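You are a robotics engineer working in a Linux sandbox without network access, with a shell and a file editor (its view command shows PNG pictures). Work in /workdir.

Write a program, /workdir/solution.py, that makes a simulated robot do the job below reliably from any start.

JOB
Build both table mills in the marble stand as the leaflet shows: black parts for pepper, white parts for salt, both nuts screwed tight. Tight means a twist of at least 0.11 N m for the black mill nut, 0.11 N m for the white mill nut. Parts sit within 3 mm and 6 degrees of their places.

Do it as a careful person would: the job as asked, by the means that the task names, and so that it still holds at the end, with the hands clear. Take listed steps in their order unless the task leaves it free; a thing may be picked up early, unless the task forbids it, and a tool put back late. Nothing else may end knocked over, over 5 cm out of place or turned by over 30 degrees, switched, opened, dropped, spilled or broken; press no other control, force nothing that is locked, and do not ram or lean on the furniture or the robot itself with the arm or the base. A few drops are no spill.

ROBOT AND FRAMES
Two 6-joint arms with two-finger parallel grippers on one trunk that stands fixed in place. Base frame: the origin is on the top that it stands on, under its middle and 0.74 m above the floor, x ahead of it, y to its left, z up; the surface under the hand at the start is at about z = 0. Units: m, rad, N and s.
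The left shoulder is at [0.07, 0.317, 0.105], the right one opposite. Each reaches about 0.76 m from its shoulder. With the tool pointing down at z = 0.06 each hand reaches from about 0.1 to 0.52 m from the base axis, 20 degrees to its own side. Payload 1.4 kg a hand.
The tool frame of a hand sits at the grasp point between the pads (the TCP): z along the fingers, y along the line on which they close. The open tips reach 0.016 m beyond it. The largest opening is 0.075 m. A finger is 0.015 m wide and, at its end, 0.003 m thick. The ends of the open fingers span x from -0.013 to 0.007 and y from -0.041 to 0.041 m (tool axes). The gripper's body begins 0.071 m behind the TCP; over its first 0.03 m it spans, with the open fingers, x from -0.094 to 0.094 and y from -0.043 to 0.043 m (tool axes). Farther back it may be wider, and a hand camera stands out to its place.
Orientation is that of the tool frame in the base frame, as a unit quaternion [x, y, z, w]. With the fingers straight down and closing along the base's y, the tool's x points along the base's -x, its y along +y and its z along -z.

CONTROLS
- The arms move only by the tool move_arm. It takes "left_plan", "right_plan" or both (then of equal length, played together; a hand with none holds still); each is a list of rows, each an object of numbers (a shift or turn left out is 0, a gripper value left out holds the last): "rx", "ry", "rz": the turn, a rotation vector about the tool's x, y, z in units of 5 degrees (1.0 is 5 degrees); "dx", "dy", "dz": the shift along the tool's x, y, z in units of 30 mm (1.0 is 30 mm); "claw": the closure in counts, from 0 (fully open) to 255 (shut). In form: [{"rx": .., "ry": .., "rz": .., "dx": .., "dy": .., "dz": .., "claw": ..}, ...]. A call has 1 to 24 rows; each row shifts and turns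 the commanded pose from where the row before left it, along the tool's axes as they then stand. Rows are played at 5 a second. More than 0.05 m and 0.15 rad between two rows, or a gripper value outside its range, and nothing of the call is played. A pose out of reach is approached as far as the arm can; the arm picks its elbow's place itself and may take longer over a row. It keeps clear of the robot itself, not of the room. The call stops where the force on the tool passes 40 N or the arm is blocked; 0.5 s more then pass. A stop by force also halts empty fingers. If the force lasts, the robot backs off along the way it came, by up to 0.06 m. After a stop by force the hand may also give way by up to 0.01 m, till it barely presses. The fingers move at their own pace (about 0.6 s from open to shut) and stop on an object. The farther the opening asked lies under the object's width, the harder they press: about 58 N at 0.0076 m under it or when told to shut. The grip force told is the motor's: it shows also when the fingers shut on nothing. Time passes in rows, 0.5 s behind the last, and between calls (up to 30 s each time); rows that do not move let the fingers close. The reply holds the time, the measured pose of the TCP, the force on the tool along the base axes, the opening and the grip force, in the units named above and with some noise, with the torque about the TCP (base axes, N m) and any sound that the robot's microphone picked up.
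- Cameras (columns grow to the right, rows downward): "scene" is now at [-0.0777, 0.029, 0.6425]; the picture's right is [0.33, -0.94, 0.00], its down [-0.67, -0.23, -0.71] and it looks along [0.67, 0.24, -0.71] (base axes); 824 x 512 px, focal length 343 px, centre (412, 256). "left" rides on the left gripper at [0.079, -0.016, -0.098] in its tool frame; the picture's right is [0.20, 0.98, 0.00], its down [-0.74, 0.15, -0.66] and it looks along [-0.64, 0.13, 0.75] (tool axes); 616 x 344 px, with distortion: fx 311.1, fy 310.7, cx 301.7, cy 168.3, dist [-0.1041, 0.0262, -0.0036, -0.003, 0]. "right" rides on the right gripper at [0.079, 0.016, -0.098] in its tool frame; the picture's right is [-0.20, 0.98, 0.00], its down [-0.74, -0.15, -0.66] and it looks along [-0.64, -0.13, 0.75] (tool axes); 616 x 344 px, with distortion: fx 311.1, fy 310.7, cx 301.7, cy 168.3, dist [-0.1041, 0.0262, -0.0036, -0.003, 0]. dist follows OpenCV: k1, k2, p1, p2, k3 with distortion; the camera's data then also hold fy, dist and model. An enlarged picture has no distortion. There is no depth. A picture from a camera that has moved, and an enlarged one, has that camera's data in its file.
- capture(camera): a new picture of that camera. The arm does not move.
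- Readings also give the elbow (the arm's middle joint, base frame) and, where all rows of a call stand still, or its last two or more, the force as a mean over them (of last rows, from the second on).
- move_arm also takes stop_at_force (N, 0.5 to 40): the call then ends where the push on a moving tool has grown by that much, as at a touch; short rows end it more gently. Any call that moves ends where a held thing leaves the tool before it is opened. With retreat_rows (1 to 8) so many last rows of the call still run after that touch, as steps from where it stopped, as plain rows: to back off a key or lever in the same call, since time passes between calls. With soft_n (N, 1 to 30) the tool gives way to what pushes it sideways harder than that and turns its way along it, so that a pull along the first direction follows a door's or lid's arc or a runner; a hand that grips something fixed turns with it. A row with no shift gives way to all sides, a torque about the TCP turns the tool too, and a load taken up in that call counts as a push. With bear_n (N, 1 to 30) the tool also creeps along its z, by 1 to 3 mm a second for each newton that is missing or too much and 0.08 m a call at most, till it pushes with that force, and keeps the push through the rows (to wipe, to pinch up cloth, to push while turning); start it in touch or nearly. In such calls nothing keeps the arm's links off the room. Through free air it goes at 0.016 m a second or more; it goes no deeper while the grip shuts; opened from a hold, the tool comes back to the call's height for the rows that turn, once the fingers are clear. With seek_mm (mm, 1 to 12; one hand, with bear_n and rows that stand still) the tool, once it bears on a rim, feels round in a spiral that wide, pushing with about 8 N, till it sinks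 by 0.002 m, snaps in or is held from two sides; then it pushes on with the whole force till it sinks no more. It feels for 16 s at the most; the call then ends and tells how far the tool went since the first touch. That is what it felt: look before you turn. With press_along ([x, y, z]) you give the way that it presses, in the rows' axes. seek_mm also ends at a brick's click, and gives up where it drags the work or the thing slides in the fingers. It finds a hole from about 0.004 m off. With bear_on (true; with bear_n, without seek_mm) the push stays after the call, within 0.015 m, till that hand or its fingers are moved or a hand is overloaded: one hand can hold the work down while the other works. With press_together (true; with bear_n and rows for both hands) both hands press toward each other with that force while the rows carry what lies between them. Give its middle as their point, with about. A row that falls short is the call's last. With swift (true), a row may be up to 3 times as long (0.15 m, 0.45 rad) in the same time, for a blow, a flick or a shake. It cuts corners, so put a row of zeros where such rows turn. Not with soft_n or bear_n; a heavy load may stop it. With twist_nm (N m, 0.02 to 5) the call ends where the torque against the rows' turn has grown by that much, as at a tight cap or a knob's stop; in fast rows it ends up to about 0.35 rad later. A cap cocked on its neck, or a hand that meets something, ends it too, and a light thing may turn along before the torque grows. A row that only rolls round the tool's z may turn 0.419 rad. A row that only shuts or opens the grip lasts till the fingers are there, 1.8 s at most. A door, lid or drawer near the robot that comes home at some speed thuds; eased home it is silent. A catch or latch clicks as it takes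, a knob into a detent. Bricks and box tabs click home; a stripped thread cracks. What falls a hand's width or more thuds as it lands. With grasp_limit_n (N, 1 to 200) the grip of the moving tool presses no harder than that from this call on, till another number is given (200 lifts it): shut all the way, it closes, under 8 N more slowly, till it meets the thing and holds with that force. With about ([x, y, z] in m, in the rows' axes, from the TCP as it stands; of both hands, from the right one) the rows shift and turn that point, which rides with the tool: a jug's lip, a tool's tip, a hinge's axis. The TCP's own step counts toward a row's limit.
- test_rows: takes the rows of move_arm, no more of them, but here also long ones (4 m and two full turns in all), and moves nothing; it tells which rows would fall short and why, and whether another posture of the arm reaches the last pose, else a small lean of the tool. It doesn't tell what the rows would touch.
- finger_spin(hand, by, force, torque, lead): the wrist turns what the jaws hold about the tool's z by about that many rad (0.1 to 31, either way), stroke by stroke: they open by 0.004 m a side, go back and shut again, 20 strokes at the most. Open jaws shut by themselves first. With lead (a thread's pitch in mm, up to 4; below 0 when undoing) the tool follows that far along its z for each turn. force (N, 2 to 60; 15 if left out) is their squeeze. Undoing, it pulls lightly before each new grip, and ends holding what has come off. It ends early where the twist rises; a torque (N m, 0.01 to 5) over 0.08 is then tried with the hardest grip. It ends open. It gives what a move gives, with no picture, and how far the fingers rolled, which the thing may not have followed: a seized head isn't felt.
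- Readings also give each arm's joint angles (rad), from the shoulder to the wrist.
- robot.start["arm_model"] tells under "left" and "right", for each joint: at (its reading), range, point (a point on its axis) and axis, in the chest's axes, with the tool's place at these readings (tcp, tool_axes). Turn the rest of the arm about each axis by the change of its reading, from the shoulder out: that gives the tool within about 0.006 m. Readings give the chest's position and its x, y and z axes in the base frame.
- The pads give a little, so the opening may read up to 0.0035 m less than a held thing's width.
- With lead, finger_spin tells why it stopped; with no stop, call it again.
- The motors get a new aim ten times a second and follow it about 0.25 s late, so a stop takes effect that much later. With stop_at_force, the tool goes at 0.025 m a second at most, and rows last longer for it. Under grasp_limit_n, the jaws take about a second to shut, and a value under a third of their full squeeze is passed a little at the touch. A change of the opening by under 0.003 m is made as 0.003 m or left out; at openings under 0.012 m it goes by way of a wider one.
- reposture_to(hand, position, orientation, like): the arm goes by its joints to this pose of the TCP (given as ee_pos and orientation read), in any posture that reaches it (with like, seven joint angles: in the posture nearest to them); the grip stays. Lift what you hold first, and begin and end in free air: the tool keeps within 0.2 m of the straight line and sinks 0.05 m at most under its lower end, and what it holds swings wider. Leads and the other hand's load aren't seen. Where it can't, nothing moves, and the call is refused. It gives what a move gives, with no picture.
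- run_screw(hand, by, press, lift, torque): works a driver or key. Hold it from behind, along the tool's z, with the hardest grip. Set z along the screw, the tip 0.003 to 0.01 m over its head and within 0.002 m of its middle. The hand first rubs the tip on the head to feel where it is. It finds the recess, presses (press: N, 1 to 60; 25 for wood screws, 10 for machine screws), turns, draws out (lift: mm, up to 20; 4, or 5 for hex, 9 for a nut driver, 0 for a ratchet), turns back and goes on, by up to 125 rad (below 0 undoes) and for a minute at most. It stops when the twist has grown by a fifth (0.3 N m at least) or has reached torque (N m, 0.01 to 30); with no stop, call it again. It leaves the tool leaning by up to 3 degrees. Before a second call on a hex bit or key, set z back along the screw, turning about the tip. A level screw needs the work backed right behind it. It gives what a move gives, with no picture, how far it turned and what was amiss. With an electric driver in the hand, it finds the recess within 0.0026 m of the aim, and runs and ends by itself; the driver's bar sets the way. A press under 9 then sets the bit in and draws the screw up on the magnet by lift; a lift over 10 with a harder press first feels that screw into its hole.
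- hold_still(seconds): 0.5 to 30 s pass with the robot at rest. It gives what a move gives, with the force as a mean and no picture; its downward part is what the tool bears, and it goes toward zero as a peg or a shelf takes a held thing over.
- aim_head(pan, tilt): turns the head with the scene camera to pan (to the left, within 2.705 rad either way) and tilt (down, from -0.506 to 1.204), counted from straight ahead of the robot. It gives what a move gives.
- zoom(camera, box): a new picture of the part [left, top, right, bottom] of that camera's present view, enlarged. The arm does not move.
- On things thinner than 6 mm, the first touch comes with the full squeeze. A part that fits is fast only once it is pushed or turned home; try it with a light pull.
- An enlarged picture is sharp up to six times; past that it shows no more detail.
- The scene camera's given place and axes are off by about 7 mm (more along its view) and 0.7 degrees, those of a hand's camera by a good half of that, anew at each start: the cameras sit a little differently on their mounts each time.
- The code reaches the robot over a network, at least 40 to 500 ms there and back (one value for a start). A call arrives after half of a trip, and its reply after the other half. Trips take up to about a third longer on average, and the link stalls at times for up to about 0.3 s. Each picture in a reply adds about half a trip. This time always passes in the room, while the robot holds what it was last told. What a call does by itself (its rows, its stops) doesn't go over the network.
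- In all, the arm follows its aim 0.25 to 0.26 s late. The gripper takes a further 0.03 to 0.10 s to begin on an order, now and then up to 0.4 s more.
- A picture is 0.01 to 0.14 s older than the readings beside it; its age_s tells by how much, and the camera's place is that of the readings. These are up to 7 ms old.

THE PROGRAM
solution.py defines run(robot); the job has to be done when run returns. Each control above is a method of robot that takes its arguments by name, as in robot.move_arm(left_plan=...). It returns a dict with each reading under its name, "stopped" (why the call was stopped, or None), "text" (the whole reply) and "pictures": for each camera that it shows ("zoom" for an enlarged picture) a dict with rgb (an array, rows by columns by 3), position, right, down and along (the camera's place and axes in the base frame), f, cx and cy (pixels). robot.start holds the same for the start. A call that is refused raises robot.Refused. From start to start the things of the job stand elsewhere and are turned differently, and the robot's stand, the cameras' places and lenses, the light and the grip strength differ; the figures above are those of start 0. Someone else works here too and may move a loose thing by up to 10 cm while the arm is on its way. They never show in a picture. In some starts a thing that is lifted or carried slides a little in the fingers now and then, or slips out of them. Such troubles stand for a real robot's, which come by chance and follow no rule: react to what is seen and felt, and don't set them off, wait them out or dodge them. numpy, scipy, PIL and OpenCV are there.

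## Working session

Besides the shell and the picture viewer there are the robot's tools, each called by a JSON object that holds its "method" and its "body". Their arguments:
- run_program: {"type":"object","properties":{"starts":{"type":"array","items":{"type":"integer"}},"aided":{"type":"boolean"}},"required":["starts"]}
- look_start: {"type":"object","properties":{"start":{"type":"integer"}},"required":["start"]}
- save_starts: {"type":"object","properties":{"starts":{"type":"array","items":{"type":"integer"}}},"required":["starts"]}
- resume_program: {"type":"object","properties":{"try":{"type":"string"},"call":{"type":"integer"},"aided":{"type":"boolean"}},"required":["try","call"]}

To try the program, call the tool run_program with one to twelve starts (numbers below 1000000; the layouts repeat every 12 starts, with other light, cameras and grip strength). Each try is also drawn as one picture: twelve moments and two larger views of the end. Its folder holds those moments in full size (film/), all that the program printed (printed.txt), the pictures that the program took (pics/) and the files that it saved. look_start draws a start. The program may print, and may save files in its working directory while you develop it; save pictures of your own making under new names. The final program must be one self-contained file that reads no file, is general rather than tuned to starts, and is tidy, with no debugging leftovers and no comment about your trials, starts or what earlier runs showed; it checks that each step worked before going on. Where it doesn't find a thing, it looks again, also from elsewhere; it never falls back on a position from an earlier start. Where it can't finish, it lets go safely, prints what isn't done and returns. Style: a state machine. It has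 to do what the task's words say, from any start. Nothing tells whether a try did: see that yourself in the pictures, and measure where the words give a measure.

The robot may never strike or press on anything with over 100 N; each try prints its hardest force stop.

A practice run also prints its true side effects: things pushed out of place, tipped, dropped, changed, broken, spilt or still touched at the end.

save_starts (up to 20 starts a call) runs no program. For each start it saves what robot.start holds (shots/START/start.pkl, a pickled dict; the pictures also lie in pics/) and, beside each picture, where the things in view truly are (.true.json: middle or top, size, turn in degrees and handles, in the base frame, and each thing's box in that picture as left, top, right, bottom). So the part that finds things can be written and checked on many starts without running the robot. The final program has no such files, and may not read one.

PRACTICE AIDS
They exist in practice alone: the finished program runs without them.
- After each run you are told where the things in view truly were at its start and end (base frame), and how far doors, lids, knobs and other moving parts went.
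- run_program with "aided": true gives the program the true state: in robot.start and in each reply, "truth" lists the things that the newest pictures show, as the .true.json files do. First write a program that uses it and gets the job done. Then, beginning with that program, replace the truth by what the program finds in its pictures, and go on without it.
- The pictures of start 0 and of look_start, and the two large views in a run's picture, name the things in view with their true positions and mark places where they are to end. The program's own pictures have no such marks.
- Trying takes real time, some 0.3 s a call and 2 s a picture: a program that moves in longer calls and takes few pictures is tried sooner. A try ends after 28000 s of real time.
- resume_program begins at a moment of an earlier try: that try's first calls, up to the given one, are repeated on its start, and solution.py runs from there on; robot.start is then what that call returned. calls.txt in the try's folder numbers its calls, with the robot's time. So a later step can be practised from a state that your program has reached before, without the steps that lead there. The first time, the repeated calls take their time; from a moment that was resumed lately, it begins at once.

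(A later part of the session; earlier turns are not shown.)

```bash
cd /workdir/dev; cat p9_fit.py
```

```text
# ---------------------------------------------------------------------------------- fitting parts in

class Gauge:
    """Tells where a part is in its mill's frame. Each camera measures well across its line of sight."""

    def __init__(self, crew, mill, kind):
        self.crew, self.arm, self.mill, self.kind, self.part = crew, crew.left, mill, kind, SHAPES[kind]
        self.key = 0.044 if kind == "crown" else 0.0        # the height on the part that has to meet its mate
        self.cameras, self.vantages = [self.arm.camera], []
        self.seen, self.bias = {}, {}       # by camera: where it sees the mill, and how it misplaces the held part
        self.place, self.scores = None, []  # of the last reading
        self.frame = Pose(mill.well)        # the mill, in the left arm's readings
        self.neighbours = [(other.shape, Pose(other.well - mill.well))
                           for other in crew.world.mills if other.parts and other is not mill]
        place = crew.world.stand.shifted(-mill.well)
        stand = Block(place.point(STAND.corners) / MM,
                      [(place.point(line) / MM, weight) for line, weight in STAND.lines])
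        if kind == "jar":
            self.base, self.span, self.marks = stand, (-0.02, 0.02), np.array(circle(0, 0, 0.01, 0.05))
        else:
            self.base = mill.shapes[STEPS.index(kind) - 1]
            self.span, self.marks = (0.02, 0.16), np.array(circle(0, 0, 0.07, 0.028) + circle(0, 0, 0.15, 0.02))
        self.scene = Group([(self.base, ORIGIN)] + self.neighbours + [(stand, ORIGIN)] * (kind != "jar"))

    def expected(self):
        return self.frame.inverse() * self.arm.pose * self.arm.grip

    def fingers(self, place):
        """The left fingers for a camera that sees the mill at `place`."""
        return [(shape, place * self.frame.inverse() * pose) for shape, pose in self.arm.fingers()]

    def screens(self, camera, place):
        """What may hide mill or part from this camera, which sees the mill at `place`."""
        neighbours = [(shape, place * pose) for shape, pose in self.neighbours]
        return neighbours + [self.arm.body(0.7)] * (camera is self.crew.head)

    def fit_mill(self, camera, part, close, guesses):
        """Fits the mill, in a picture that also holds the part, by guesses (pose, spread, tilt) till one does well."""
        place, spread, _ = guesses[0]
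        part = place * part
        marks = place.point(self.marks)
        if close:
            marks = [part.on_axis(-0.025), part.on_axis(0.028), place.on_axis(GATES[self.kind][0][0] - 0.02)]
        view = camera.look(np.vstack([marks, part.point(self.part.corners)]), 2 * np.max(spread))
        screens = self.screens(camera, place) + self.fingers(place) + [(self.part, part)]
        best = None
        for guess in guesses:
            if best is None or best.score < 0.75:
                fit = Fit(view, self.base, *guess, screens, self.span).run()
                best = fit if best is None or fit.score > best.score + 0.06 else best
        return best

    def first_sight(self, camera, part):
        """Guesses for the mill, from a picture of the whole stand. A camera errs most in where it points."""
        own = camera is self.arm.camera
        well = self.frame if own else Pose(self.mill.well)
        view = camera.look(well.point(self.scene.corners), 0.02)
        screens = self.fingers(well) + [(self.part, well * part)] + [self.arm.body(0.7)] * (not own)
        pose = rough_fit(view, self.scene, well, screens, np.mean(self.span)).pose
        thought, seen = (place.on_axis(np.mean(self.span)) - view.eye for place in (well, pose))
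        aimed = well.turned(turn_onto(thought, seen), view.eye)
        sight = aimed.p - view.eye
        guesses = [(aimed, lopsided(sight, 0.008, 0.003), lopsided(sight, 0.05, 0.03)), (pose, 0.003, 0.02)]
        return guesses[::-1] if own else guesses

    def find_mill(self, camera, part):
        """The fit of the mill for this camera; the part should be at this pose on it."""
        own = camera is self.arm.camera
        if camera not in self.seen:
            fit = self.fit_mill(camera, part, False, self.first_sight(camera, part))
            self.seen[camera] = fit.pose
        elif own:
            fit = self.fit_mill(camera, part, False, [(self.frame, 0.003, 0.015)])
        if not own:
            guesses = [(self.seen[camera], vec(0.002, 0.002, rise), 0.004) for rise in (0.0004, 0.003)]
            fit = self.fit_mill(camera, part, self.kind != "jar", guesses)
        if fit.score < 0.45:
            del self.seen[camera]
            return None
        self.seen[camera] = fit.pose
        self.frame = fit.pose if own else self.frame
        return fit

    def find_hand(self, camera, base, spread):
        """Where the mill would be, going by the left fingers in another camera's picture; None if they don't show."""
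        tool = base.pose * self.frame.inverse() * self.arm.pose
        shape = finger_pair(1 if tool.local(base.view.eye)[1] > 0 else -1, self.arm.opening)
        screens = self.screens(camera, base.pose) + [(self.base, base.pose), (self.part, base.pose * self.expected())]
        fit = Fit(base.view, shape, tool, spread, 0.015, screens).run()
        self.hand = fit  #DBG
        return fit.pose * tool.inverse() * base.pose if fit.score > 0.5 else None

    def find_part(self, camera, base, guess, sights, held):
        """Fits the part in the mill's picture; near the line on which another camera saw it, if one did."""
        shape, jar = self.part, self.kind == "jar"
        narrow, wide, tilt = (0.008, 0.014, 0.1) if jar else (0.003, 0.012, 0.04)
        for guess, eye, _ in list(sights.values())[:1]:
            line = base.pose.R @ (guess.p - eye)
            narrow, wide, tilt = lopsided(line, 0.003, 0.001), lopsided(line, 0.012, 0.002), 0.03
            if self.kind == "spring" and held:
                shape, narrow = SPRING_END, narrow + lopsided(base.pose.axis, 0.0015, 0.0)
        hand = held and not jar and self.find_hand(camera, base, wide)
        place = hand or base.pose
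        screens = self.screens(camera, base.pose) + self.fingers(place) + [(self.base, base.pose)]
        searches = [(wide, 0.52)] if held else []
        if hand or jar or not held or len(self.scores) > 1:
            searches.insert(0, (narrow, 0.36 if held and (jar or shape is SPRING_END) else 0.42))
        for spread, least in searches:
            fit = Fit(base.view, shape, place * guess, spread, tilt, screens).run()
            if fit.score > least:
                return fit
        return None

    def read(self, resting=None):
        """The part's pose: of the held part, or of one that should be `resting` at this height."""
        arm, sights, held = self.arm, {}, resting is None
        expected = self.expected if held else lambda: Pose(UP * resting)
        for camera in self.cameras:
            own = camera is arm.camera
            if own and self.kind == "jar":
                if held:
                    arm.review_grip()
                continue
            base = self.find_mill(camera, expected())
            if own and held:
                part = arm.review_grip([(self.base, self.frame)])
            else:
                part = base and self.find_part(camera, base, expected(), sights, held)
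            if base and part:
                eye = base.pose.local(base.view.eye)
                sights[camera] = base.pose.inverse() * part.pose, eye, min(base.score, part.score)
            self.log(camera, base, base and part)  #DBG
        self.scores = [score for *_, score in sights.values()]
        if not sights:
            raise Gone(f"the {self.kind} is not seen at the {self.mill}")
        if held and len(sights) == 1:
            sights = {camera: (pose.shifted(-self.bias.get(camera, np.zeros(3))), *rest)
                      for camera, (pose, *rest) in sights.items()}
        play = 0.004 if held else 0.0005 if self.kind == "nut" else 0.0015
        pose = self.place = self.fuse(sights.values(), expected(), play)
        if held:
            if len(sights) > 1:
                self.bias = {camera: seen.on_axis(self.key) - pose.on_axis(self.key)
                             for camera, (seen, *_) in sights.items()}
            part = arm.pose * arm.grip
            self.frame = Pose.along(part.p, self.frame.R @ (expected().axis + UP - pose.axis))
            self.frame = self.frame.shifted(part.on_axis(self.key) - self.frame.point(pose.on_axis(self.key)))
        return pose

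    def sees(self, resting, witnesses):
        """Whether this many cameras see the part about this height, one of them clearly."""
            self.read(resting)
        return len(self.scores) >= witnesses and max(self.scores) > 0.56

    def fuse(self, sights, prior, play):
        """Joins the cameras' poses, each weighed by what it can tell, with a prior that has `play` sideways."""
        weights = [np.diag(1 / vec(play, play, 0.006) ** 2)], [np.eye(3) / 0.06 ** 2]
        values = [prior.on_axis(self.key)], [prior.axis]
        for pose, eye, score in sights:
            distance, way = norm(pose.p - eye), unit(pose.on_axis(self.key) - eye)
            along, sideways = np.outer(way, way), np.outer(*[unit(np.cross(way, UP))] * 2)
            blur, depth_blur = 0.00015 + 0.0005 * distance, 0.015 * distance
            weights[0].append(score ** 2 * ((np.eye(3) - along) / blur ** 2 + along / depth_blur ** 2))
            weights[1].append(score ** 2 * (sideways / 0.01 ** 2 + (np.eye(3) - sideways) / 0.04 ** 2))
            values[0].append(pose.on_axis(self.key))
            values[1].append(pose.axis)
        point, axis = (np.linalg.solve(sum(W), sum(w @ v for w, v in zip(W, V))) for W, V in zip(weights, values))
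        return Pose.along(point - unit(axis) * self.key, unit(axis))

    @property
    def spot(self):
        """How far off the mill's axis the part was last seen."""
        return at_height(self.place.on_axis(self.key), 0)

    def tool_for(self, height, spot):
        """The tool's pose that brings the held part squarely to this height."""
        held = self.arm.pose * self.arm.grip
        turn, key = turn_onto(held.axis, self.frame.axis), held.on_axis(self.key)
        turn *= np.clip(1 - 0.012 / (norm(turn) + 1e-9), 0, 1)
        return self.arm.pose.turned(turn, key).shifted(spot + UP * (height + self.key) - self.frame.local(key))


class Aim:
    """Where a mill's axis lies in a gauge's readings, which are a little off; each try at a gate tells more."""

    SPOTS = np.stack(grid(*[np.linspace(-4, 4, 33) * MM] * 2, [0.0]), axis=1)

    def __init__(self):
        self.belief = (1 + (norm(self.SPOTS) / (1.6 * MM)) ** 2) ** -2.5

    def chances(self, spots, play):
        """Of getting through from each of these spots, for each place that the axis may have."""
        return 0.5 + 0.5 * np.tanh((play - cdist(spots, self.SPOTS)) / (0.5 * MM))

    def best(self, play):
        return self.SPOTS[np.argmax(self.chances(self.SPOTS, play) @ self.belief)]

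    def note(self, spot, play, passed):
        chance = self.chances(spot[None], play)[0]
        self.belief *= 0.15 + (chance if passed else 1 - chance)


class Fitter:
    """Fits the part in the left hand into its mill, and screws nuts down."""

    PUSH = 0.0055       # how far past a gate a part is told to go
    SAFE = 20           # N; the force that stops a part's moves over a mill
    SWING = 1.6         # of one stroke at a nut
    NUT_HOLD, NUT_OPENING = 0.007, 0.04

    def __init__(self, crew):
        self.crew, self.world, self.arm = crew, crew.world, crew.left

    def berth(self, mill, kind, grip):
        """A posture that holds a part, gripped like this, over its mill; None if there is none."""
        if grip.axis[2] > -0.7 or grip.axis[0] > 0.05 or abs(grip.local(TIPS)[2] - HOLDS[kind]) > 0.015:
            return None
        spins = TURNS + self.crew.chance.uniform(0, 0.17)
        stations = [(HOVERS[kind], 0.0), (GATES[kind][0][0], 0.0), (RELEASES[kind] + 0.003, 0.0)]
        stations += [(SEATS[kind], -self.SWING * share) for share in (0.33, 0.67, 1.0)] * (kind == "nut")
        upright = Pose.along(np.zeros(3), grip.axis).R.T
        R = np.array([[rot(UP * (spin + swing)) @ upright for _, swing in stations] for spin in spins])
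        p = mill.well + np.array([UP * height for height, _ in stations]) - R @ grip.p
        planner = self.crew.planner(self.arm, 2 * SHAPES[kind].radius + 0.02, without=(mill, STAND))
        q, slack, room = planner.judge(p, R)
        cost = planner.discomfort(slack, room) + 0.5 * np.abs(q[:, 0, 5] + q[:, -1, 5])
        if kind == "jar":
            cost += 1.5 * planner.hiding(q[:, 1], mill.well + circle(0, 0, 0.014, 0.04)[::4], self.crew.head.whole.eye)
        else:       # the left camera should look across the right one, which looks along y
            cost += 0.8 * unit(R[:, 0] @ self.arm.camera.sight * vec(1, 1, 0))[:, 1] ** 2
        order = [i for i in np.argsort(cost)[:8] if room[i] > 0]
        allowed = (i for i in order if self.arm.reaches(list(map(Pose, p[i], R[i]))))
        return q[next(allowed, order[0]), 0] if order else None

    def approach(self, mill, kind, posture):
        """Brings the left hand over a mill and has that watched."""
        self.crew.travel(self.arm, posture)
        gauge = Gauge(self.crew, mill, kind)
        self.watch(gauge)
        return gauge

    def watch(self, gauge):
        """Brings the right camera to a new place that shows the mill from the side; if need be, the head helps."""
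        crew, mill, jar = self.crew, gauge.mill, gauge.kind == "jar"
        heights = (0.1, 0.125, 0.148, 0.155 + gauge.part.height / 2)
        shaft = [(0.02 * (-1) ** i, 0, z) for i, z in enumerate(heights)]
        points = mill.well + (circle(0, 0, 0.014, 0.03)[:40:5] if jar else shaft)
        others = [other.well for other in self.world.mills if other.parts and other is not mill]
        screens = self.world.solids(without=(mill, STAND)) + [self.arm.body(0.5)]
        screens += [(drum(18, 160), Pose(well)) for well in others]
        partner = crew.head.whole.eye if jar else self.arm.pose.point(self.arm.camera.place)
        for leans in ((0.25, 0.4, 0.55), (0.6, 0.75, 0.9))[not jar:]:
            posture = crew.planner(crew.right, WIDEST).vantage(points, screens, others, leans, partner, gauge.vantages)
            if posture is not None:
                break
        gauge.cameras, gauge.seen = [self.arm.camera], {}
        if jar or posture is None or gauge.vantages:
            gauge.cameras.append(crew.head)
        if posture is not None:
            gauge.cameras.insert(1, crew.right.camera)
            crew.right.open(WIDEST)
            crew.travel(crew.right, posture)
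            gauge.vantages.append(crew.right.pose.point(crew.right.camera.place))

    def hover(self, mill, kind, height):
        """Opens the left hand; gives a posture over the mill from which it could grip the part at this height."""
        self.arm.open(2 * SHAPES[kind].radius + 0.02)
        for lean in (0.35, 0.45, 0.55, 0.65)[kind == "jar":]:
            posture = self.berth(mill, kind, tips_at(UP * height, pointing(0.0, lean)).inverse())
            if posture is not None:
                return posture
        raise Trouble(f"the left hand cannot get at the {kind} of the {mill}")

    def move_part(self, gauge, height, aim):
        """Moves the part to this height and toward the aim; a small miss only in part, as the joints stick and slip."""
        miss = gauge.spot - aim
        goal = gauge.tool_for(height, aim + 0.3 * miss * (norm(miss) < 0.0025))
        self.arm.slide(goal, step=0.006, stop_at_force=self.SAFE)
        self.arm.check_load()
        gauge.read()

    def align(self, gauge, gate, aim, play):
        """Brings the part in line just over a gate, sinking a little with each correction."""
        tolerance = max(0.8 * play, 0.9 * MM)
        for clear in (0.011, 0.008, 0.006, 0.005, 0.004, 0.004, 0.004, None):
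            miss, tilt, over = norm(gauge.spot - aim), angle_between(gauge.place.axis, UP), gauge.place.p[2] - gate
            if max(miss / tolerance, tilt / 0.035) < (1 if clear else 2.5) and 0.001 < over < 0.009:
                return
            if clear:
                self.move_part(gauge, gate + np.clip(over, 0.004, clear), aim)
        raise Trouble(f"the {gauge.kind} does not come in line with the {gauge.mill}")

    def peck(self, gauge, rise, shift, sink):
        """Lifts the part, shifts it and pushes it down; tells whether the force stopped that."""
        steps = [UP * rise * t for t in (0, 0.5, 1)] + [shift + UP * (rise - sink * t) for t in (0, 0, 0.4, 0.7, 1)]
        stopped = self.arm.play(self.arm.rows([self.arm.pose.shifted(step) for step in steps]), stop_at_force=self.SAFE)
        self.arm.check_load()
        if angle_between(gauge.read().axis, UP) > 0.3:
            raise Trouble(f"the {gauge.kind} has turned in the fingers")
        return stopped

    def pass_gate(self, gauge, gate, play, aim):
        """Tries the part at a gate with short pushes, each time where it most likely gets through."""
        for _ in range(4):
            self.align(gauge, gate, aim.best(play), play)
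            if play > 3 * MM:
                return
            rise, sink = 0.0, gauge.place.p[2] - gate + self.PUSH
            for _ in range(4):
                stopped = self.peck(gauge, rise, 0.8 * (aim.best(play) - gauge.spot), sink)
                passed = gauge.place.p[2] < gate - 0.002
                aim.note(gauge.spot, play, passed)
                if passed:
                    return
                if stopped:
                    break
                rise = sink = self.PUSH + 0.004
            self.lift(gauge, 0.005 + self.PUSH * (not stopped))
        raise Trouble(f"the {gauge.kind} keeps catching on the {gauge.mill}")

    def lift(self, gauge, rise):
        self.arm.slide(self.arm.pose.shifted(UP * rise), step=0.004)
        gauge.read()

    def sight(self, gauge):
        """The first reading of the held part; one that goes onto a shaft needs two cameras."""
        for attempt in range(5):
            if attempt in (2, 4):
                self.watch(gauge)
            self.arm.check_load()
                gauge.read()
            if len(gauge.scores) > (gauge.kind != "jar"):
                return gauge.place
        raise Trouble(f"no two cameras see the {gauge.kind} over the {gauge.mill}")

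    def insert(self, gauge):
        """Takes the part through its gates and down to where it is let go; higher if it has slid up in the fingers."""
        kind, aim, height = gauge.kind, Aim(), self.sight(gauge).p[2]
        for gate, play in GATES[kind]:
            if gate < height + 0.003:
                self.pass_gate(gauge, gate, play, aim)
        slid = np.clip(HOLDS[kind] - self.arm.grip.local(TIPS)[2], 0, 0.005) * (kind in ("spring", "cone"))
        if gauge.place.p[2] > RELEASES[kind] + slid + 0.0015:
            goal = gauge.tool_for(RELEASES[kind] + slid - 0.001, (gauge.spot + aim.best(play)) / 2)
            self.arm.slide(goal, step=0.004, stop_at_force=12)

    def fit_in(self, gauge):
        arm, kind = self.arm, gauge.kind
        self.insert(gauge)
        if kind == "nut":
            self.start_thread(gauge)
        arm.let_go()
        gauge.mill.add(kind)
        if kind != "nut":
            arm.slide(arm.pose.shifted(-arm.pose.axis * 0.05), step=0.008)

    def seated(self, gauge, witnesses):
        """Whether a part sits in its place, rather than at a gate. At least this many cameras have to see it."""
        low = SEATS[gauge.kind]
        high, places = RELEASES["nut"] if gauge.kind == "nut" else low, {}
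        for attempt in range(3):
            if attempt:
                self.watch(gauge)
            for height in [high] + [gate for gate, _ in GATES[gauge.kind] if gate > high + 0.005]:
                if max(places, default=0.0) < 1.2 and gauge.sees(height, witnesses):
                    places[sum(gauge.scores) + 0.1 * (height == high)] = gauge.place
            if places:
                place = gauge.place = places[max(places)]
                in_line = norm(place.p[:2]) < 0.004 and angle_between(place.axis, UP) < 0.1
                return in_line and low - 0.007 < place.p[2] < high + 0.003
        raise Gone(f"the {gauge.kind} is not seen on the {gauge.mill}")

    def arc(self, frame, angle, step):
        """The poses that turn the hand about the mill's axis."""
        return [self.arm.pose.turned(frame.axis * turn, frame.p)
                for turn in np.linspace(0, angle, int(abs(angle) / step) + 2)]

    def pressed_stroke(self, frame, press, twist):
        """Presses the held nut along the mill's axis and turns it; tells whether the twist stopped that at once."""
        arm, before = self.arm, self.arm.pose
        down = [float(v) for v in -frame.axis @ arm.pose.R]
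        rows = arm.rows([arm.pose] * 5 + self.arc(frame, -self.SWING, 0.085))
        stopped = arm.play(rows, bear_n=press, press_along=down, twist_nm=twist)
        if not stopped:
            arm.slide(arm.pose.shifted(UP * press * 0.4 * MM))
        self.turned = norm(rotvec_of(arm.pose.R @ before.R.T))  #DBG
        return stopped and norm(rotvec_of(arm.pose.R @ before.R.T)) < 0.35

    def start_thread(self, gauge):
        """Turns the nut onto its thread, and tries it with a light pull."""
        self.pressed_stroke(gauge.frame, 5, 0.3)
        self.arm.check_load()
        self.arm.slide(self.arm.pose.shifted(UP * 0.004), step=0.002, stop_at_force=10)
        if gauge.read().p[2] > RELEASES["nut"] + 0.0015:
            raise Trouble(f"the nut did not take the thread of the {gauge.mill}")
        self.arm.slide(self.arm.pose.shifted(-UP * 0.003), step=0.002, stop_at_force=8)

    def aim_at_nut(self, gauge, height, axes):
        """Sets the open fingers round the nut; tells how high the nut is."""
        for _ in range(5):
            height = gauge.read(resting=height).p[2]
            goal = tips_at(gauge.frame.on_axis(height + self.NUT_HOLD), axes)
            miss = norm(goal.p - self.arm.pose.p)
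            if miss > 0.0015:
                self.arm.slide(goal, step=0.005, stop_at_force=12 if miss > 0.004 else None)
            if miss < 0.004 and norm(goal.p - self.arm.pose.p) < 0.002:
                return height
        raise Trouble(f"the fingers do not get round the nut of the {gauge.mill}")

    def screw(self, mill):
        """Runs the nut down with light strokes; then presses, so that the jar holds, and turns till the twist rises."""
        self.crew.travel(self.arm, self.hover(mill, "nut", self.NUT_HOLD))
        arm, gauge = self.arm, Gauge(self.crew, mill, "nut")
        arm.open(self.NUT_OPENING)
        heights = [gauge.read(resting=RELEASES["nut"] - 0.003).p[2]]
        axes = rot(turn_onto(UP, gauge.frame.axis)) @ arm.pose.R
        heights.append(self.aim_at_nut(gauge, heights[-1], axes))
        while heights[-1] > SEATS["nut"] + 0.0011 and (len(heights) < 8 or heights[-1] < heights[-7] - 0.0005):
            arc = self.arc(gauge.frame, -self.SWING, 0.146)
            rows = [arm.claw_row(0.0), *arm.rows(arc), arm.claw_row(self.NUT_OPENING), *arm.rows(arc[::-1])]
            arm.play(rows, grasp_limit_n=GRIP_FORCE)
            self.report(heights[-1], False, False)  #DBG
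            heights.append(self.aim_at_nut(gauge, heights[-1], axes))
        stops, nut = 0, Thing("nut", mill.colour, Pose(mill.well))
        for press in np.minimum(np.linspace(13, 25, 30), 19):
            arm.take(nut, gauge.frame * Pose(UP * heights[-1]), GRIP_FORCE + 10)
            stops = stops + 1 if self.pressed_stroke(gauge.frame, press, 0.33) else 0
            self.report(heights[-1], press, stops)  #DBG
            arm.open(self.NUT_OPENING)
            arm.load = None
            if stops == 2:
                if heights[-1] > SEATS["nut"] + 0.002:
                    raise Trouble(f"the nut of the {mill} jams above its seat")
                arm.slide(arm.pose.shifted(0.04 * UP - 0.02 * arm.pose.axis), step=0.01)
                mill.tight = True
                return
            back = rotvec_of(axes @ arm.pose.R.T) @ gauge.frame.axis
            lift = UP * max(0.0, heights[-1] + self.NUT_HOLD + 0.002 - gauge.frame.local(arm.pose.point(TIPS))[2])
            arm.play(arm.rows([arm.pose] + [pose.shifted(lift) for pose in self.arc(gauge.frame, back, 0.146)]))
            heights.append(self.aim_at_nut(gauge, heights[-1], axes))
        raise Trouble(f"the nut of the {mill} does not get tight")
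```

```bash
cd /workdir/dev; cat p9_job.py; cat p6_plan.py
```

```text
# ---------------------------------------------------------------------------------- the job

class Job:
    """The state machine: each state is a method that does its work and returns the next state."""

    MOST_TROUBLES = 24      # on one step

    def __init__(self, robot):
        self.crew = Crew(robot)
        self.world = self.crew.world
        self.scout, self.picker, self.fitter = Scout(self.crew), Picker(self.crew), Fitter(self.crew)
        self.mill = self.grasp = self.gauge = None      # what is being worked on, and how
        self.troubles = 0

    def run(self):
        state = self.wake
        while state and self.troubles <= self.MOST_TROUBLES:
            self.picker.whim = 0.3 * max(self.troubles - 2, 0)
            try:
                state = state()
            except (Trouble, *UNRECKONABLE) as trouble:
                if not isinstance(trouble, Trouble): print(__import__("traceback").format_exc())  #DBG
                print(f"{state.__name__}: {trouble}")
                self.troubles += 1
                state = self.recover
        if state:
            self.give_up()

    def wake(self):
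        self.crew.wake()
        return self.survey

    def survey(self):
        for arm in self.crew.arms:
            if not arm.load:
                self.crew.park(arm)
        self.scout.survey()
        return self.deliver if any(arm.load for arm in self.crew.arms) else self.choose

    def choose(self):
        """Takes the leaflet's steps in their order, each for both mills."""
        for arm in self.crew.arms:
            self.crew.park(arm)
        if not self.scout.unchanged():
            return self.survey
        mills = sorted(self.world.mills, key=lambda mill: -mill.well[1])
        for self.mill in mills:
            if not self.mill.checked:
                return self.check
            if not self.mill.needs() and not self.mill.tight:
                return self.screw
        if not self.world.wanted():
            return self.inspect
        most = max(len(mill.needs()) for mill in mills)
        for self.mill in (mill for mill in mills if len(mill.needs()) == most):
            things = [thing for thing in self.world.loose if thing.label == self.mill.needs()[0]]
            if things:
                self.grasp, self.scout.lost_at = self.picker.choose(things, self.mill), things[0].middle
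                if self.grasp is None:
                    self.world.loose = [thing for thing in self.world.loose if thing not in things]
                    raise Trouble(f"neither hand can get at the {things[0]}")
                return self.pick
        return self.search

    def search(self):
        kind, colour = self.mill.needs()[0]
        while not any(thing.label == (kind, colour) for thing in self.world.loose):
            if not self.scout.search():
                self.scout.mistaken.clear()
                self.mill.add(kind)     # unchecked: it may have fallen into place
                self.troubles += 2
                raise Trouble(f"a {colour} {kind} is nowhere to be seen")
        return self.choose

    def pick(self):
        thing = self.grasp.thing
        self.scout.lost_at = thing.middle
        try:
            if self.grasp.stroke is not None:
                self.troubles += 1
                self.picker.shove(self.grasp)
                return self.survey
            if self.picker.pick(self.grasp):
                return self.deliver
        except Gone:
            self.world.loose.remove(thing)
            self.scout.mistaken.append(thing)
            raise
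        self.troubles += 1
        return self.choose

    def deliver(self):
        """Fits the part in; or, if this hand cannot do so as it holds it, stands it up for the left hand."""
        arm = next(arm for arm in self.crew.arms if arm.load)
        thing = arm.load
        fitting = arm is self.crew.left and thing.tries < 2
        berth = self.fitter.berth(self.mill, thing.kind, arm.grip) if fitting else None
        if berth is None:
            self.troubles += 1
            self.picker.put_down(arm)
            return self.survey
        thing.tries += 1
        self.gauge = self.fitter.approach(self.mill, thing.kind, berth)
        return self.fit_in

    def fit_in(self):
        self.fitter.fit_in(self.gauge)
        return self.check

    def check(self):
        """Looks whether the mill's newest part sits right; after a mishap, two cameras have to see it."""
        mill, kind, witnesses = self.mill, self.mill.parts[-1], 1 if self.gauge else 2
        self.gauge = self.gauge or self.fitter.approach(mill, kind, self.fitter.hover(mill, kind, HOLDS[kind]))
        try:
            if not self.fitter.seated(self.gauge, witnesses):
                return self.regrip
        except Gone:
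            mill.remove()
            raise
        print(f"the {kind} of the {mill} is in place")
        mill.checked, self.gauge, self.troubles = True, None, 0
        self.crew.park(self.crew.right)
        return self.screw if kind == "nut" else self.choose

    def regrip(self):
        """Takes hold of a part that sits wrongly on its mill, to fit it in again."""
        gauge, arm = self.gauge, self.crew.left
        print(f"the {gauge.kind} of the {self.mill} does not sit right")
        self.troubles += 2
        pose = gauge.frame * gauge.place
        grip = tips_at(pose.on_axis(HOLDS[gauge.kind]), arm.pose.R).inverse() * pose
        self.picker.close_in(arm, Thing(gauge.kind, self.mill.colour, pose), pose, grip, [(gauge.base, gauge.frame)])
        self.mill.remove()
        beside = norm(gauge.spot) > 0.004
        self.fitter.lift(gauge, max(0.007, (HOVERS[gauge.kind] - gauge.place.p[2]) * beside))
        return self.fit_in

    def screw(self):
        self.fitter.screw(self.mill)
        print(f"the nut of the {self.mill} is tight")
        self.troubles = 0
        return self.choose

    def inspect(self):
        """A last look from above, with both hands clear."""
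        crooked = []
        for mill in self.world.mills:
            view = self.crew.head.look(mill.well + mill.shape.corners, 0.02)
            fit = Fit(view, mill.shape, Pose(mill.well), 0.005, 0.05, screens=[(STAND, self.world.stand)]).run()
            if fit.score < 0.4 or angle_between(fit.pose.axis, UP) > 0.1:
                crooked.append(f"not done: the {mill} does not seem to stand straight in its well")
        print("\n".join(crooked) or "both mills are built")

    def free_hand(self, arm):
        """Draws a hand out of where it was working; a part that it lost over a mill may have fallen into place."""
        tips = arm.pose.point(TIPS)
        mills = [mill for mill in self.world.mills if mill.well is not None]
        over = next((mill for mill in mills if norm((tips - mill.well)[:2]) < 0.03), None)
        if arm.load and not (arm.holding() and arm.load.label in self.mill.needs()):
            if over is self.mill and arm.load.label in over.needs():
                over.add(arm.load.kind)
            arm.let_go()
        if arm.load and over:
            rise = over.well[2] + HOVERS[arm.load.kind] - (arm.pose * arm.grip).p[2]
            arm.slide(arm.pose.shifted(UP * max(rise, 0.0)), step=0.006)
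        elif not arm.load and (over or tips[2] < 0.1):
            arm.slide(arm.pose.shifted(-arm.pose.axis * 0.05), step=0.008)

    def recover(self):
        self.gauge = None
        for arm in self.crew.arms:
            self.free_hand(arm)
        return self.survey if self.crew.head else self.wake

    def give_up(self):
        """Stands what the hands hold on the table, parks the arms and tells what is not done."""
        for arm in self.crew.arms:
            for step in (self.free_hand, self.picker.put_down, self.crew.park):
                try:
                    if arm.load or step != self.picker.put_down:
                        step(arm)
                except (Trouble, *UNRECKONABLE) as trouble:
                    print(trouble)
        for mill in self.world.mills:
            if not mill.checked:
                print(f"not done: the {mill.parts[-1]} of the {mill} was not seen in its place")
            if mill.needs():
                print(f"not done: the {mill} lacks its {', '.join(kind for kind, _ in mill.needs())}")
            elif not mill.tight:
                print(f"not done: the nut of the {mill} is not tight")


def run(robot):
    Job(robot).run()


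# ---------------------------------------------------------------------------------- planning

PARK = vec(0.0, -0.5, 1.1, 0.97, 0.0, 0.0)      # out of the head camera's sight of the table
TURNS = np.arange(-np.pi, np.pi, np.pi / 18)


def filling(shape):
    """Small balls (x, y, z, radius) just under a part's skin."""
    return np.array([(*point, 3) for r, low, high in shape.drums
                     for z in np.linspace(low + 3, high - 3, int((high - low) / 25) + 2)
                     for point in circle(0, 0, z, r - 3)[:40:5 if r > 7 else 40]]) * MM


class Planner:
    """Judges an arm's postures against solids, and finds ways among them."""

    MARGIN = 0.012

    def __init__(self, arm, solids, opening, chance):
        self.arm, self.chain, self.solids, self.chance = arm, arm.chain, solids, chance
        self.carried = self.chain.hand_balls(opening)
        self.carried[:, 3] += np.minimum(0.06 * norm(self.carried[:, :3] - TIPS), 0.01)
        if arm.load:
            load = filling(arm.load.shape)
            self.carried = np.vstack([self.carried, np.c_[arm.grip.point(load[:, :3]), load[:, 3]]])

    def room(self, q):
        """For each posture, the least gap to a solid or to the arm itself, and the lowest point's height."""
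        centres, radii = self.chain.balls(q, self.carried)
        hand, shoulder = slice(len(self.carried) + 2), centres[..., -1:, :]
        off, upper_arm = centres[..., hand, :] - shoulder, unit(centres[..., -2:-1, :] - shoulder)
        along = np.clip(np.sum(off * upper_arm, axis=-1), 0, Chain.UPPER)
        own = np.minimum(norm(off) - 0.045, norm(off - along[..., None] * upper_arm) - 0.03) - radii[hand]
        gaps = np.minimum(clearance(self.solids, centres[..., :-2, :], radii[:-2]), own.min(axis=-1))
        return gaps, (centres[..., 2] - radii).min(axis=-1)

    def judge(self, p, R, floor=0.0):
        """Takes rows of tool poses. Gives their postures and, by row, the least slack and room."""
        q, slack = self.chain.solve(p, np.broadcast_to(R, p.shape + (3,)))
        slack = slack.min(axis=1)
        room = np.full(len(p), -1.0)
        if (slack > 0.04).any():
            gaps, lowest = self.room(q[slack > 0.04])
            room[slack > 0.04] = np.where(lowest.min(axis=1) > floor - 0.004, gaps.min(axis=1), -1.0)
        return q, slack, room

    @staticmethod
    def discomfort(slack, room):
        tight = np.maximum(vec(0.03, 0.012, 0.002) - room[:, None], 0) @ vec(12, 70, 300)
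        return tight + 3 * np.maximum(0.25 - slack, 0)

    def hiding(self, postures, points, eye):
        """For each posture, the share of these points that the arm hides from the eye."""
        centres, radii = self.chain.balls(postures, self.carried)
        return np.array([Balls.cover(row, radii, points, eye).mean() for row in centres])

    def near(self, q):
        """Postures above and behind this one."""
        p, R = self.chain.links(q)[:2]
        shifts = np.array([way * length for way in (UP, -R[:, 2]) for length in (0.03, 0.07, 0.12)])
        moved, slack = self.chain.solve(p + shifts, np.broadcast_to(R, (len(shifts), 3, 3)))
        raised = [q + vec(0, -back, fold, 0, 0, 0) for back in (0.2, 0.45, 0.8) for fold in (0.0, 0.6 * back)]
        return list(moved[slack > 0]) + raised + [vec(q[0], -0.3, 1.3, 1.2, 0, 0)]

    def passable(self, a, b, ends, margin):
        """Whether the even move from a to b keeps the margin; near the `ends` of the way, less will do."""
        count = int(max(norm(self.chain.links(a)[0] - self.chain.links(b)[0]) / 0.01, np.abs(b - a).max() / 0.03)) + 2
        q = np.linspace(a, b, count)
        p, out = self.chain.links(q)[0], self.chain.outreach(q)
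        needed = np.min([gap - 0.002 + 0.25 * norm(p - place) for place, gap in ends], axis=0)
        steady = out.min() > min(0.04, self.chain.outreach(self.arm.posture) - 0.002)
        return steady and np.all(np.minimum(*self.room(q)) > np.minimum(needed, margin))

    def route(self, goal):
        """The shortest free way from the arm's posture to this one, over a growing set of stops."""
        stops = [self.arm.posture, goal]
        ends = [(self.chain.links(q)[0], min(gaps[0] for gaps in self.room(q[None]))) for q in stops]
        stops += [np.clip(q, Chain.LOW + 0.05, Chain.HIGH - 0.05) for end in stops for q in self.near(end)]
        for margin in self.MARGIN * vec(1.5, 1.0, 0.7, 0.4):
            q = np.array(stops)
            q = q[(np.minimum(*self.room(q)) > margin / 2) | (np.arange(len(q)) < 2)]
            p = self.chain.links(q)[0]
            lengths, free = cdist(p, p) + 0.1 * cdist(q, q) + 0.03, set()
            while (before := shortest_path(lengths, indices=1, return_predecessors=True)[1])[0] >= 0:
                way = [0]
                while way[-1] != 1:
                    way.append(before[way[-1]])
                for i, j in zip(way, way[1:]):
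                    if (i, j) not in free and not self.passable(q[i], q[j], ends, margin):
                        lengths[i, j] = lengths[j, i] = 0.0
                        break
                    free.add((i, j))
                else:
                    return q[way]
            more = q[self.chance.integers(len(q), size=16)] + self.chance.normal(0, 0.25, (16, 6))
            stops += list(np.clip(more, Chain.LOW + 0.05, Chain.HIGH - 0.05))
        raise Trouble(f"there is no free way for the {self.arm.name} arm")

    def vantage(self, points, screens, lookalikes, leans, partner, shunned):
        """A posture from which the hand's camera sees these points well, or None.

        It is out of line with the places of `lookalikes`. It looks across, and keeps clear of, the sight of an eye at
        `partner`, and stays away from the `shunned` places.
        """
        camera = self.arm.camera
        yaw, lean, distance = grid(TURNS + self.chance.uniform(0, 0.17), leans, (0.21, 0.25, 0.3, 0.36, 0.44))
        R = pointing(yaw, lean)
        sight = R @ camera.sight
        eyes = points.mean(axis=0) - distance[:, None] * sight
        q, slack, room = self.judge((eyes - R @ camera.place)[:, None], R[:, None], floor=0.03)
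        good = (room > 0.02) & (slack > 0.1)
        if not good.any():
            return None
        q, slack, room, sight, eyes, distance = (array[good] for array in (q[:, 0], slack, room, sight, eyes, distance))
        across = unit((points.mean(axis=0) - partner) * vec(1, 1, 0))
        cost = 4 * np.mean([any_hides(screens, eyes, point) for point in points], axis=0)
        cost += 3 * self.hiding(q, points, partner) + 2 * (sight @ across) ** 2
        cost += 2.5 * distance + 10 * (0.04 - room) + np.maximum(0.3 - slack, 0)
        cost += sum(2 * np.exp(-(wrap(bearing(place - eyes) - bearing(sight)) / 0.08) ** 2) for place in lookalikes)
        cost += sum(2 * np.exp(-(norm(eyes - eye) / 0.08) ** 2) for eye in shunned)
        return q[np.argmin(cost)]


class Crew:
    """The arms and the head camera, with what they know of the table."""

    def __init__(self, robot):
        self.link = Link(robot)
        self.left, self.right = self.arms = Arm(self.link, "left", 1), Arm(self.link, "right", -1)
        self.world, self.head, self.chance = World(), None, np.random.default_rng(0)

    def planner(self, arm, opening=None, without=()):
        other = self.right if arm is self.left else self.left
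        solids = self.world.solids(without) + [other.body()]
        return Planner(arm, solids, arm.opening if opening is None else opening, self.chance)

    def travel(self, arm, posture):
        arm.sweep(self.planner(arm).route(posture))
        goal = Pose(*arm.chain.links(posture)[:2])
        if norm(arm.pose.p - goal.p) > 0.03:
            raise Trouble(f"the {arm.name} arm did not get to where it was sent")
        arm.check_load()

    def park(self, arm):
        if np.abs(arm.posture - PARK).max() > 0.15:
            self.travel(arm, PARK)

    def wake(self):
        """Parks both arms, by a way that only draws them up and in, and trues all cameras."""
        for arm in self.arms:
            start = arm.posture
            raised = start - vec(0, 0.5, 0, 0, 0, 0)
            arm.sweep([start, raised, np.r_[PARK[0], raised[1:]]])
            arm.camera.true_up()
            arm.sweep([arm.posture, PARK])
            arm.camera.true_up()
        self.head = HeadCamera(self.link)
```

```bash
cd /workdir/dev; ls ../runs | tail -20; cat stub.py; cat rs.sh; cat sm.py; cat jl.sh; cat g.sh
```

```text
036_start48
036_start49
036_start50
036_start54
036_start56
036_start57
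036_start58
037_start57
038_start21
038_start9
039_start61
039_start62
039_start63
039_start64
039_start66
039_start68
039_start69
039_start71
040_start66
041_start62
import sys; sys.path.insert(0,'/workdir/dev')
import mill, dbg, traceback
dbg.OPT.update(pkl=True,snap=True,cap=2200)
def run(robot):
    try: mill.run(robot)
    except Exception as e: dbg.print(traceback.format_exc()); print(repr(e))
    finally: dbg.print(dbg.now(),'END')
#!/bin/sh
# rs.sh RUN N [extra OPT] : writes a resume stub
cat > /workdir/solution.py <<F
import sys; sys.path.insert(0,'/workdir/dev')
import mill, dbg, traceback
dbg.OPT.update(pkl=True,snap=True,cap=$2+${4:-700},$3)
def run(robot):
    try: dbg.resume(robot,'$1',$2)
    except Exception as e: dbg.print(traceback.format_exc()); print(repr(e))
    finally: dbg.print(dbg.now(),'END')
F
"""sm.py RUN : one line per insertion + troubles"""
import sys,glob,re
for f in sorted(glob.glob(f'/workdir/runs/{sys.argv[1]}*/log.txt') or glob.glob(f'/workdir/runs/{sys.argv[1]}*/printed.txt')):
    L=open(f).read().split('\n'); out=[]; pk=''; reads=0; st=[]; t=''; err=[]
    for l in L:
        s=l.strip()
        m=re.match(r'\[(\d+) t(\d+) cpu(\d+)\]',s)
        if m: t=m.group(1)
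        if s.startswith('peck'): pk+='o' if ' ok ' in s else 'x'
        elif re.match(r'\d+ G',s):
            reads+=1; m=re.match(r'\d+ G \[(.*?)\].*?true \[(.*?)\]',s)
            if m:
                a,b=[[float(v) for v in g.split()] for g in m.groups()]; err.append(((a[0]-b[0])**2+(a[1]-b[1])**2)**.5)
        elif s.startswith('stroke'): st.append(s.split())
        elif s.endswith('is in place'):
            e=sorted(err[-4:]); out.append(f"{s.split()[1][:2]}{s.split()[4][0]}:{pk}/{reads}"+(f"e{e[len(e)//2]:.1f}" if e else '')); pk='';reads=0; err=[]
        elif s.endswith('is tight'):
            out.append(f"tight({sum(x[3]=='0' for x in st)}+{','.join(x[5][1:] if x[5][0]=='0' else x[5][:3] for x in st if x[3]!='0')} h{st[-1][2]})"); st=[];reads=0;err=[]
        elif re.match(r'(\w+: |not done|Traceback|\w+Error|both mills|shove|watch|the .* does not sit)',s): out.append(f'\n   @{t} {pk} {s[:90]}\n  '); pk=''
        elif s.startswith('!'): out.append('\n   '+s[:100]+'\n  ')
        elif s.startswith('refused'): out.append('R%d'%len(s.split()[2]))
        elif s.startswith('search'): out.append('S'+s.split()[1])
        elif s.endswith('END'): out.append(s)
    print(f.split('/')[-2],' '.join(out).replace('\n   \n','\n'))
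#!/bin/sh
# jl.sh RUN [cols] [max]: recovery-related lines
grep -E "PICK|INJECT|UNMATCH|changes|recog|^[a-z_]+: |shove|in place|search |Error|END|does not|not done|refused" /workdir/runs/$1*/log.txt | sed 's/  */ /g; s/\[ /[/g; s/ \]/]/g; s/array//g; s/cpu[0-9]*//; s/ side -*0.0 / /' | awk '/^ search/{if(!s)printf " S"; printf " %s",$2; s=1; next}{if(s)print ""; s=0; print}' | cut -c1-${2:-150} | head -${3:-60}
#!/bin/sh
# g.sh RUN from to [cols]: compact log between call numbers
awk -v a=$2 -v b=$3 '{n=$1; if($1=="stop"||$1=="look"||$1=="grip"||$1=="stroke"||$1=="recog"||$1=="!"||$1=="search"||$1=="peck")n=$2; gsub(/\[/,"",n); if(n+0>0)c=n+0; if(c>=a&&c<=b)print}' /workdir/runs/$1*/log.txt | sed 's/  */ /g; s/\[ /[/g; s/ \]/]/g; s/the force on the tool chan/F/' | cut -c1-${4:-150}
```

```bash
cd /workdir/dev; sh g.sh 041 295 420 170 | head -120; ls ../runs/041_start62/ov | sed -n 1,400p | tr '\n' ' ' | cut -c1-1500
```

```text
 look 296 0.79 d0.7 [34.3 2.6 83.]
 grip 299 [34.3 0. 83.] -> [34.1 -0.5 83.] [-0.5 -0. -0.9] w 0.0496 0.7
[299 t295 cpu48] DELIVER
 grip 303 [34.1 -0.5 83.] -> [34.4 -0.1 82.9] [-0.5 -0. -0.9] w 0.0496 0.69
 309 G [-6.1 -2.9 33.6] 3.2 true [-3.9 -11.7 30. 4.] r[-7.7 3.9 32.7]0.93/0.68 s nopart e[-3.6 -3.3 36.]
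 grip 311 [34.4 -0.1 82.9] -> [34.8 -0.5 83.1] [-0.5 -0. -0.9] w 0.0496 0.69
 313 G [1.3 -0.8 25.5] 1.4 true [3.1 -8.7 22. 2.] r[0.1 4.7 24.6]0.92/0.74 s nopart e[0.8 -0.4 25.8]
 grip 315 [34.8 -0.5 83.1] -> [34.8 -0.4 83.2] [-0.5 -0. -0.9] w 0.0496 0.69
 317 G [1.4 0.5 20.5] 1.0 true [3.1 -8.7 17. 2.] r[0.4 5.1 19.7]0.89/0.69 s nopart e[1.1 0. 21.]
 grip 319 [34.8 -0.4 83.2] -> [34.8 -1. 83.3] [-0.5 -0. -0.9] w 0.0496 0.67
 321 G [0. 1.2 19.2] 0.8 true [2.1 -8.7 16. 2.] r[-1.3 7.3 18.3]0.90/0.70 s nopart e[0.3 0.9 20.]
 grip 323 [34.8 -1. 83.3] -> [34.6 -0.8 83.1] [-0.5 -0. -0.9] w 0.0496 0.69
 325 G [-0. 1.9 18.8] 0.7 true [2.1 -8.7 15. 2.] r[-1.3 7.7 17.9]0.90/0.73 s nopart e[0.2 0.4 17.9]
 grip 327 [34.6 -0.8 83.1] -> [34.7 -0.3 83.2] [-0.5 0. -0.9] w 0.0496 0.7
 329 G [-0.2 1. 18.1] 0.6 true [2.1 -9.7 14. 2.] r[-1.5 6.8 17.2]0.86/0.70 s nopart e[0.2 -0.5 18.1]
 grip 331 [34.7 -0.3 83.2] -> [34.9 -1. 83.] [-0.5 -0. -0.9] w 0.0496 0.69
 333 G [0.2 -0.1 17.6] 0.7 true [3.1 -11.7 14. 2.] r[-1. 5.1 16.8]0.85/0.68 s nopart e[0.6 0.1 17.8]
 stop 334 row 7 : F [-0.6 0. 2.]
 grip 335 [34.9 -1. 83.] -> [35.1 -0.6 82.6] [-0.5 0. -0.9] w 0.0496 0.68
 337 G [1.1 -0.3 17.6] 0.6 true [4.1 -12.7 14. 2.] r[0.2 3.9 16.9]0.85/0.69 s nopart e[0.6 -1.8 16.8]
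 peck 337 MISS [1.2 0.4] play 1.2 next [-0.5 0.]
 grip 339 [35.1 -0.6 82.6] -> [35. -0.6 82.4] [-0.5 -0. -0.9] w 0.0496 0.69
 341 G [-1.1 -0.8 19.6] 0.5 true [2.1 -13.7 16. 3.] r[-1.8 2.2 19.2]0.88/0.71 s nopart e[-0.6 -1.4 20.1]
 grip 343 [35. -0.6 82.4] -> [35.4 -0.6 82.9] [-0.5 -0. -0.9] w 0.0496 0.69
 345 G [-0.3 0.9 19.4] 0.8 true [3.1 -13.7 16. 3.] r[-0.8 3.3 19.1]0.89/0.68 s nopart e[0.2 0.2 20.1]
 stop 346 row 7 : F [-2.3 -0.8 1.5]
 grip 347 [35.4 -0.6 82.9] -> [35.6 -0.1 82.1] [-0.5 -0. -0.9] w 0.0496 0.71
 349 G [-1.7 0.2 17.] 0.7 true [1.1 -14.7 14. 3.] r[-2.1 2.3 16.6]0.84/0.69 s nopart e[-1.9 -0.8 16.2]
 peck 349 MISS [-2.1 -0.5] play 1.2 next [-0.2 0.]
 grip 351 [35.6 -0.1 82.1] -> [35.7 -0.4 82.2] [-0.5 -0. -0.9] w 0.0496 0.7
 353 G [-3.4 -0.2 19.5] 1.5 true [0.1 -15.7 17. 3.] r[-3.7 1.4 19.3]0.88/0.68 s nopart e[-3. -0.4 19.7]
 grip 355 [35.7 -0.4 82.2] -> [35.8 -0.5 81.9] [-0.5 -0. -0.9] w 0.0496 0.68
 357 G [-1.4 0.2 19.4] 0.9 true [2.1 -14.7 16. 2.] r[-1.9 2.4 19.1]0.87/0.70 s nopart e[-1.2 0.2 19.5]
 grip 359 [35.8 -0.5 81.9] -> [35.5 -0.5 82.] [-0.5 -0. -0.9] w 0.0496 0.69
 361 G [-0.8 -0.3 19.4] 1.1 true [2.1 -15.7 16. 2.] r[-1.2 1.5 19.2]0.88/0.72 s nopart e[-0.9 -0.7 19.4]
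 grip 363 [35.5 -0.5 82.] -> [35.9 -0.2 82.3] [-0.5 -0. -0.9] w 0.0496 0.7
 365 G [0.5 1.1 18.5] 0.3 true [4.1 -14.7 15. 2.] r[0.2 2.6 18.2]0.79/0.69 s nopart e[0.6 0.9 19.]
 grip 367 [35.9 -0.2 82.3] -> [35.8 -0.2 82.2] [-0.5 -0. -0.9] w 0.0496 0.69
 369 G [0.2 -0.1 18.2] 0.4 true [3.1 -15.7 15. 2.] r[-0.2 1.7 17.9]0.77/0.69 s nopart e[0.4 -0.1 18.]
 stop 370 row 7 : F [0. -0.4 3.2]
 grip 371 [35.8 -0.2 82.2] -> [36.6 -0.4 82.] [-0.5 -0. -0.9] w 0.0496 0.68
 373 G [0.1 0.1 17.] 0.6 true [3.1 -15.7 14. 2.] r[-0.2 1.5 16.8]0.83/0.70 s nopart e[-0.4 -0. 16.8]
 peck 373 MISS [-0.2 0.8] play 1.2 next [0. -0.8]
 grip 375 [36.6 -0.4 82.] -> [36.6 -0.2 81.6] [-0.5 -0. -0.9] w 0.0496 0.69
 377 G [-2.2 -1.5 18.9] 0.8 true [1.1 -17.7 16. 2.] r[-2.3 -0.9 18.8]0.81/0.71 s nopart e[-1.6 -1.5 19.2]
 grip 379 [36.6 -0.2 81.6] -> [36.5 -0.3 81.5] [-0.5 -0. -0.9] w 0.0496 0.69
 381 G [-0.4 -1.3 18.2] 0.9 true [3.1 -16.7 15. 2.] r[-0.5 -0.7 18.1]0.80/0.70 s nopart e[0.2 -1.5 18.2]
 grip 383 [36.5 -0.3 81.5] -> [36.6 -0.4 81.6] [-0.5 -0. -0.9] w 0.0496 0.69
 385 G [0.6 -1. 18.6] 0.9 true [4.1 -16.7 16. 2.] r[0.4 -0.3 18.5]0.75/0.71 s nopart e[0.1 -1.5 18.5]
 grip 387 [36.6 -0.4 81.6] -> [36.8 -0.1 81.4] [-0.5 -0. -0.9] w 0.0496 0.69
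 389 G [7.5 3.4 16.7] 1.0 true [10.1 -13.7 14. 2.] r[7.5 3.6 16.7]0.84/0.73 s nopart e[6. 2.9 15.6]
 peck 389 MISS [8.2 4.5] play 1.2 next [0. -0.8]
 grip 391 [36.8 -0.1 81.4] -> [37.2 -0.4 81.6] [-0.5 -0. -0.9] w 0.0496 0.69
 393 G [-4.2 -4.6 16.9] 0.4 true [0.1 -21.7 14. 2.] r[-4.1 -5. 16.9]0.85/0.71 s nopart e[-3.2 -4. 17.1]
 peck 393 MISS [-4.7 -4.4] play 1.2 next [0. -0.8]
 grip 395 [37.2 -0.4 81.6] -> [37. -0.2 81.3] [-0.5 -0. -0.9] w 0.0496 0.71
 397 G [-0.3 -1.8 17.] 0.3 true [3.1 -18.7 14. 2.] r[-0.5 -0.9 16.8]0.83/0.69 s nopart e[-0.3 -2.2 16.4]
 peck 397 MISS [-0.6 -1.6] play 1.2 next [0.2 -0.5]
 grip 399 [37. -0.2 81.3] -> [37.2 -0.5 81.3] [-0.5 -0. -0.9] w 0.0496 0.7
 401 G [4.2 1.7 16.8] 0.8 true [8.1 -15.7 14. 2.] r[4.3 1.3 16.8]0.86/0.70 s nopart e[3.4 2. 17.4]
 peck 401 MISS [5. 2.2] play 1.2 next [0.2 -0.5]
 grip 403 [37.2 -0.5 81.3] -> [37.2 -0.4 81.2] [-0.5 -0. -0.9] w 0.0496 0.7
 405 G [0.7 -0.2 19.8] 0.8 true [4.1 -16.7 17. 3.] r[0.8 -0.5 19.9]0.84/0.70 s nopart e[1.8 -0.1 20.7]
fit_in: the jar keeps catching on the pepper mill
[405 t393 cpu71] RECOVER
[407 t399 cpu71] SURVEY
 changes 480 [('steel spring', 0.46, array([168. , 391.8, 6.3]), array([-0., 1., 0.])), ('black nut', 0.49, array([403.8, 523.3, 13.]), array([0.5, -0.8, 0.]))]
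 UNMATCHED [('mill spring', array([560., 514., 8.]), 0)]
 stand [305.2 420.7] -92.0 lack [('jar', 'black')] clutter 11 crs0.85 crs0.85 jaw0.91 cow0.81 nuw0.92 riw0.95 sps0.86 sps0.46L nub0.49L rib0.94 cob0.80
0213_0.jpg 0213_0.pkl 0216_1.jpg 0216_1.pkl 0218_2.jpg 0218_2.pkl 0220_3.jpg 0220_3.pkl 0223_4.jpg 0223_4.pkl 0226_5.jpg 0226_5.pkl 0289_6.jpg 0289_6.pkl 0292_7.jpg 0292_7.pkl 0294_8.jpg 0294_8.pkl 0296_9.jpg 0296_9.pkl 0299_10.jpg 0299_10.pkl 0303_11.jpg 0303_11.pkl 0306_12.jpg 0306_12.pkl 0309_13.jpg 0309_13.pkl 0311_14.jpg 0311_14.pkl 0312_15.jpg 0312_15.pkl 0313_16.jpg 0313_16.pkl 0315_17.jpg 0315_17.pkl 0316_18.jpg 0316_18.pkl 0317_19.jpg 0317_19.pkl 0319_20.jpg 0319_20.pkl 0320_21.jpg 0320_21.pkl 0321_22.jpg 0321_22.pkl 0323_23.jpg 0323_23.pkl 0324_24.jpg 0324_24.pkl 0325_25.jpg 0325_25.pkl 0327_26.jpg 0327_26.pkl 0328_27.jpg 0328_27.pkl 0329_28.jpg 0329_28.pkl 0331_29.jpg 0331_29.pkl 0332_30.jpg 0332_30.pkl 0333_31.jpg 0333_31.pkl 0335_32.jpg 0335_32.pkl 0336_33.jpg 0336_33.pkl 0337_34.jpg 0337_34.pkl 0339_35.jpg 0339_35.pkl 0340_36.jpg 0340_36.pkl 0341_37.jpg 0341_37.pkl 0343_38.jpg 0343_38.pkl 0344_39.jpg 0344_39.pkl 0345_40.jpg 0345_40.pkl 0347_41.jpg 0347_41.pkl 0348_42.jpg 0348_42.pkl 0349_43.jpg 0349_43.pkl 0351_44.jpg 0351_44.pkl 0352_45.jpg 0352_45.pkl 0353_46.jpg 0353_46.pkl 0355_47.jpg 0355_47.pkl 0356_48.jpg 0356_48.pkl 0357_49.jpg 0357_49.pkl 0359_50.jpg 0359_50.pkl 0360_51.jpg 0360_51.pkl 0361_52.jpg 0361_52.pkl 0363_53.jpg 0363_53.pkl 0364_54.jpg 0364_54.pkl 0365_55.jpg 0365_55.pkl 0367_56.jpg 0367_56.pkl 0368_57.jpg 0368_57.pkl 0369_58.jpg 0369_58.pkl 0371_59.jpg 0371_59.pkl 0372_60.jpg 0372_60.pkl 0373_61.jpg 0373_61.pkl 0375_62.jpg 0375_62.pkl 0376_63.
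```

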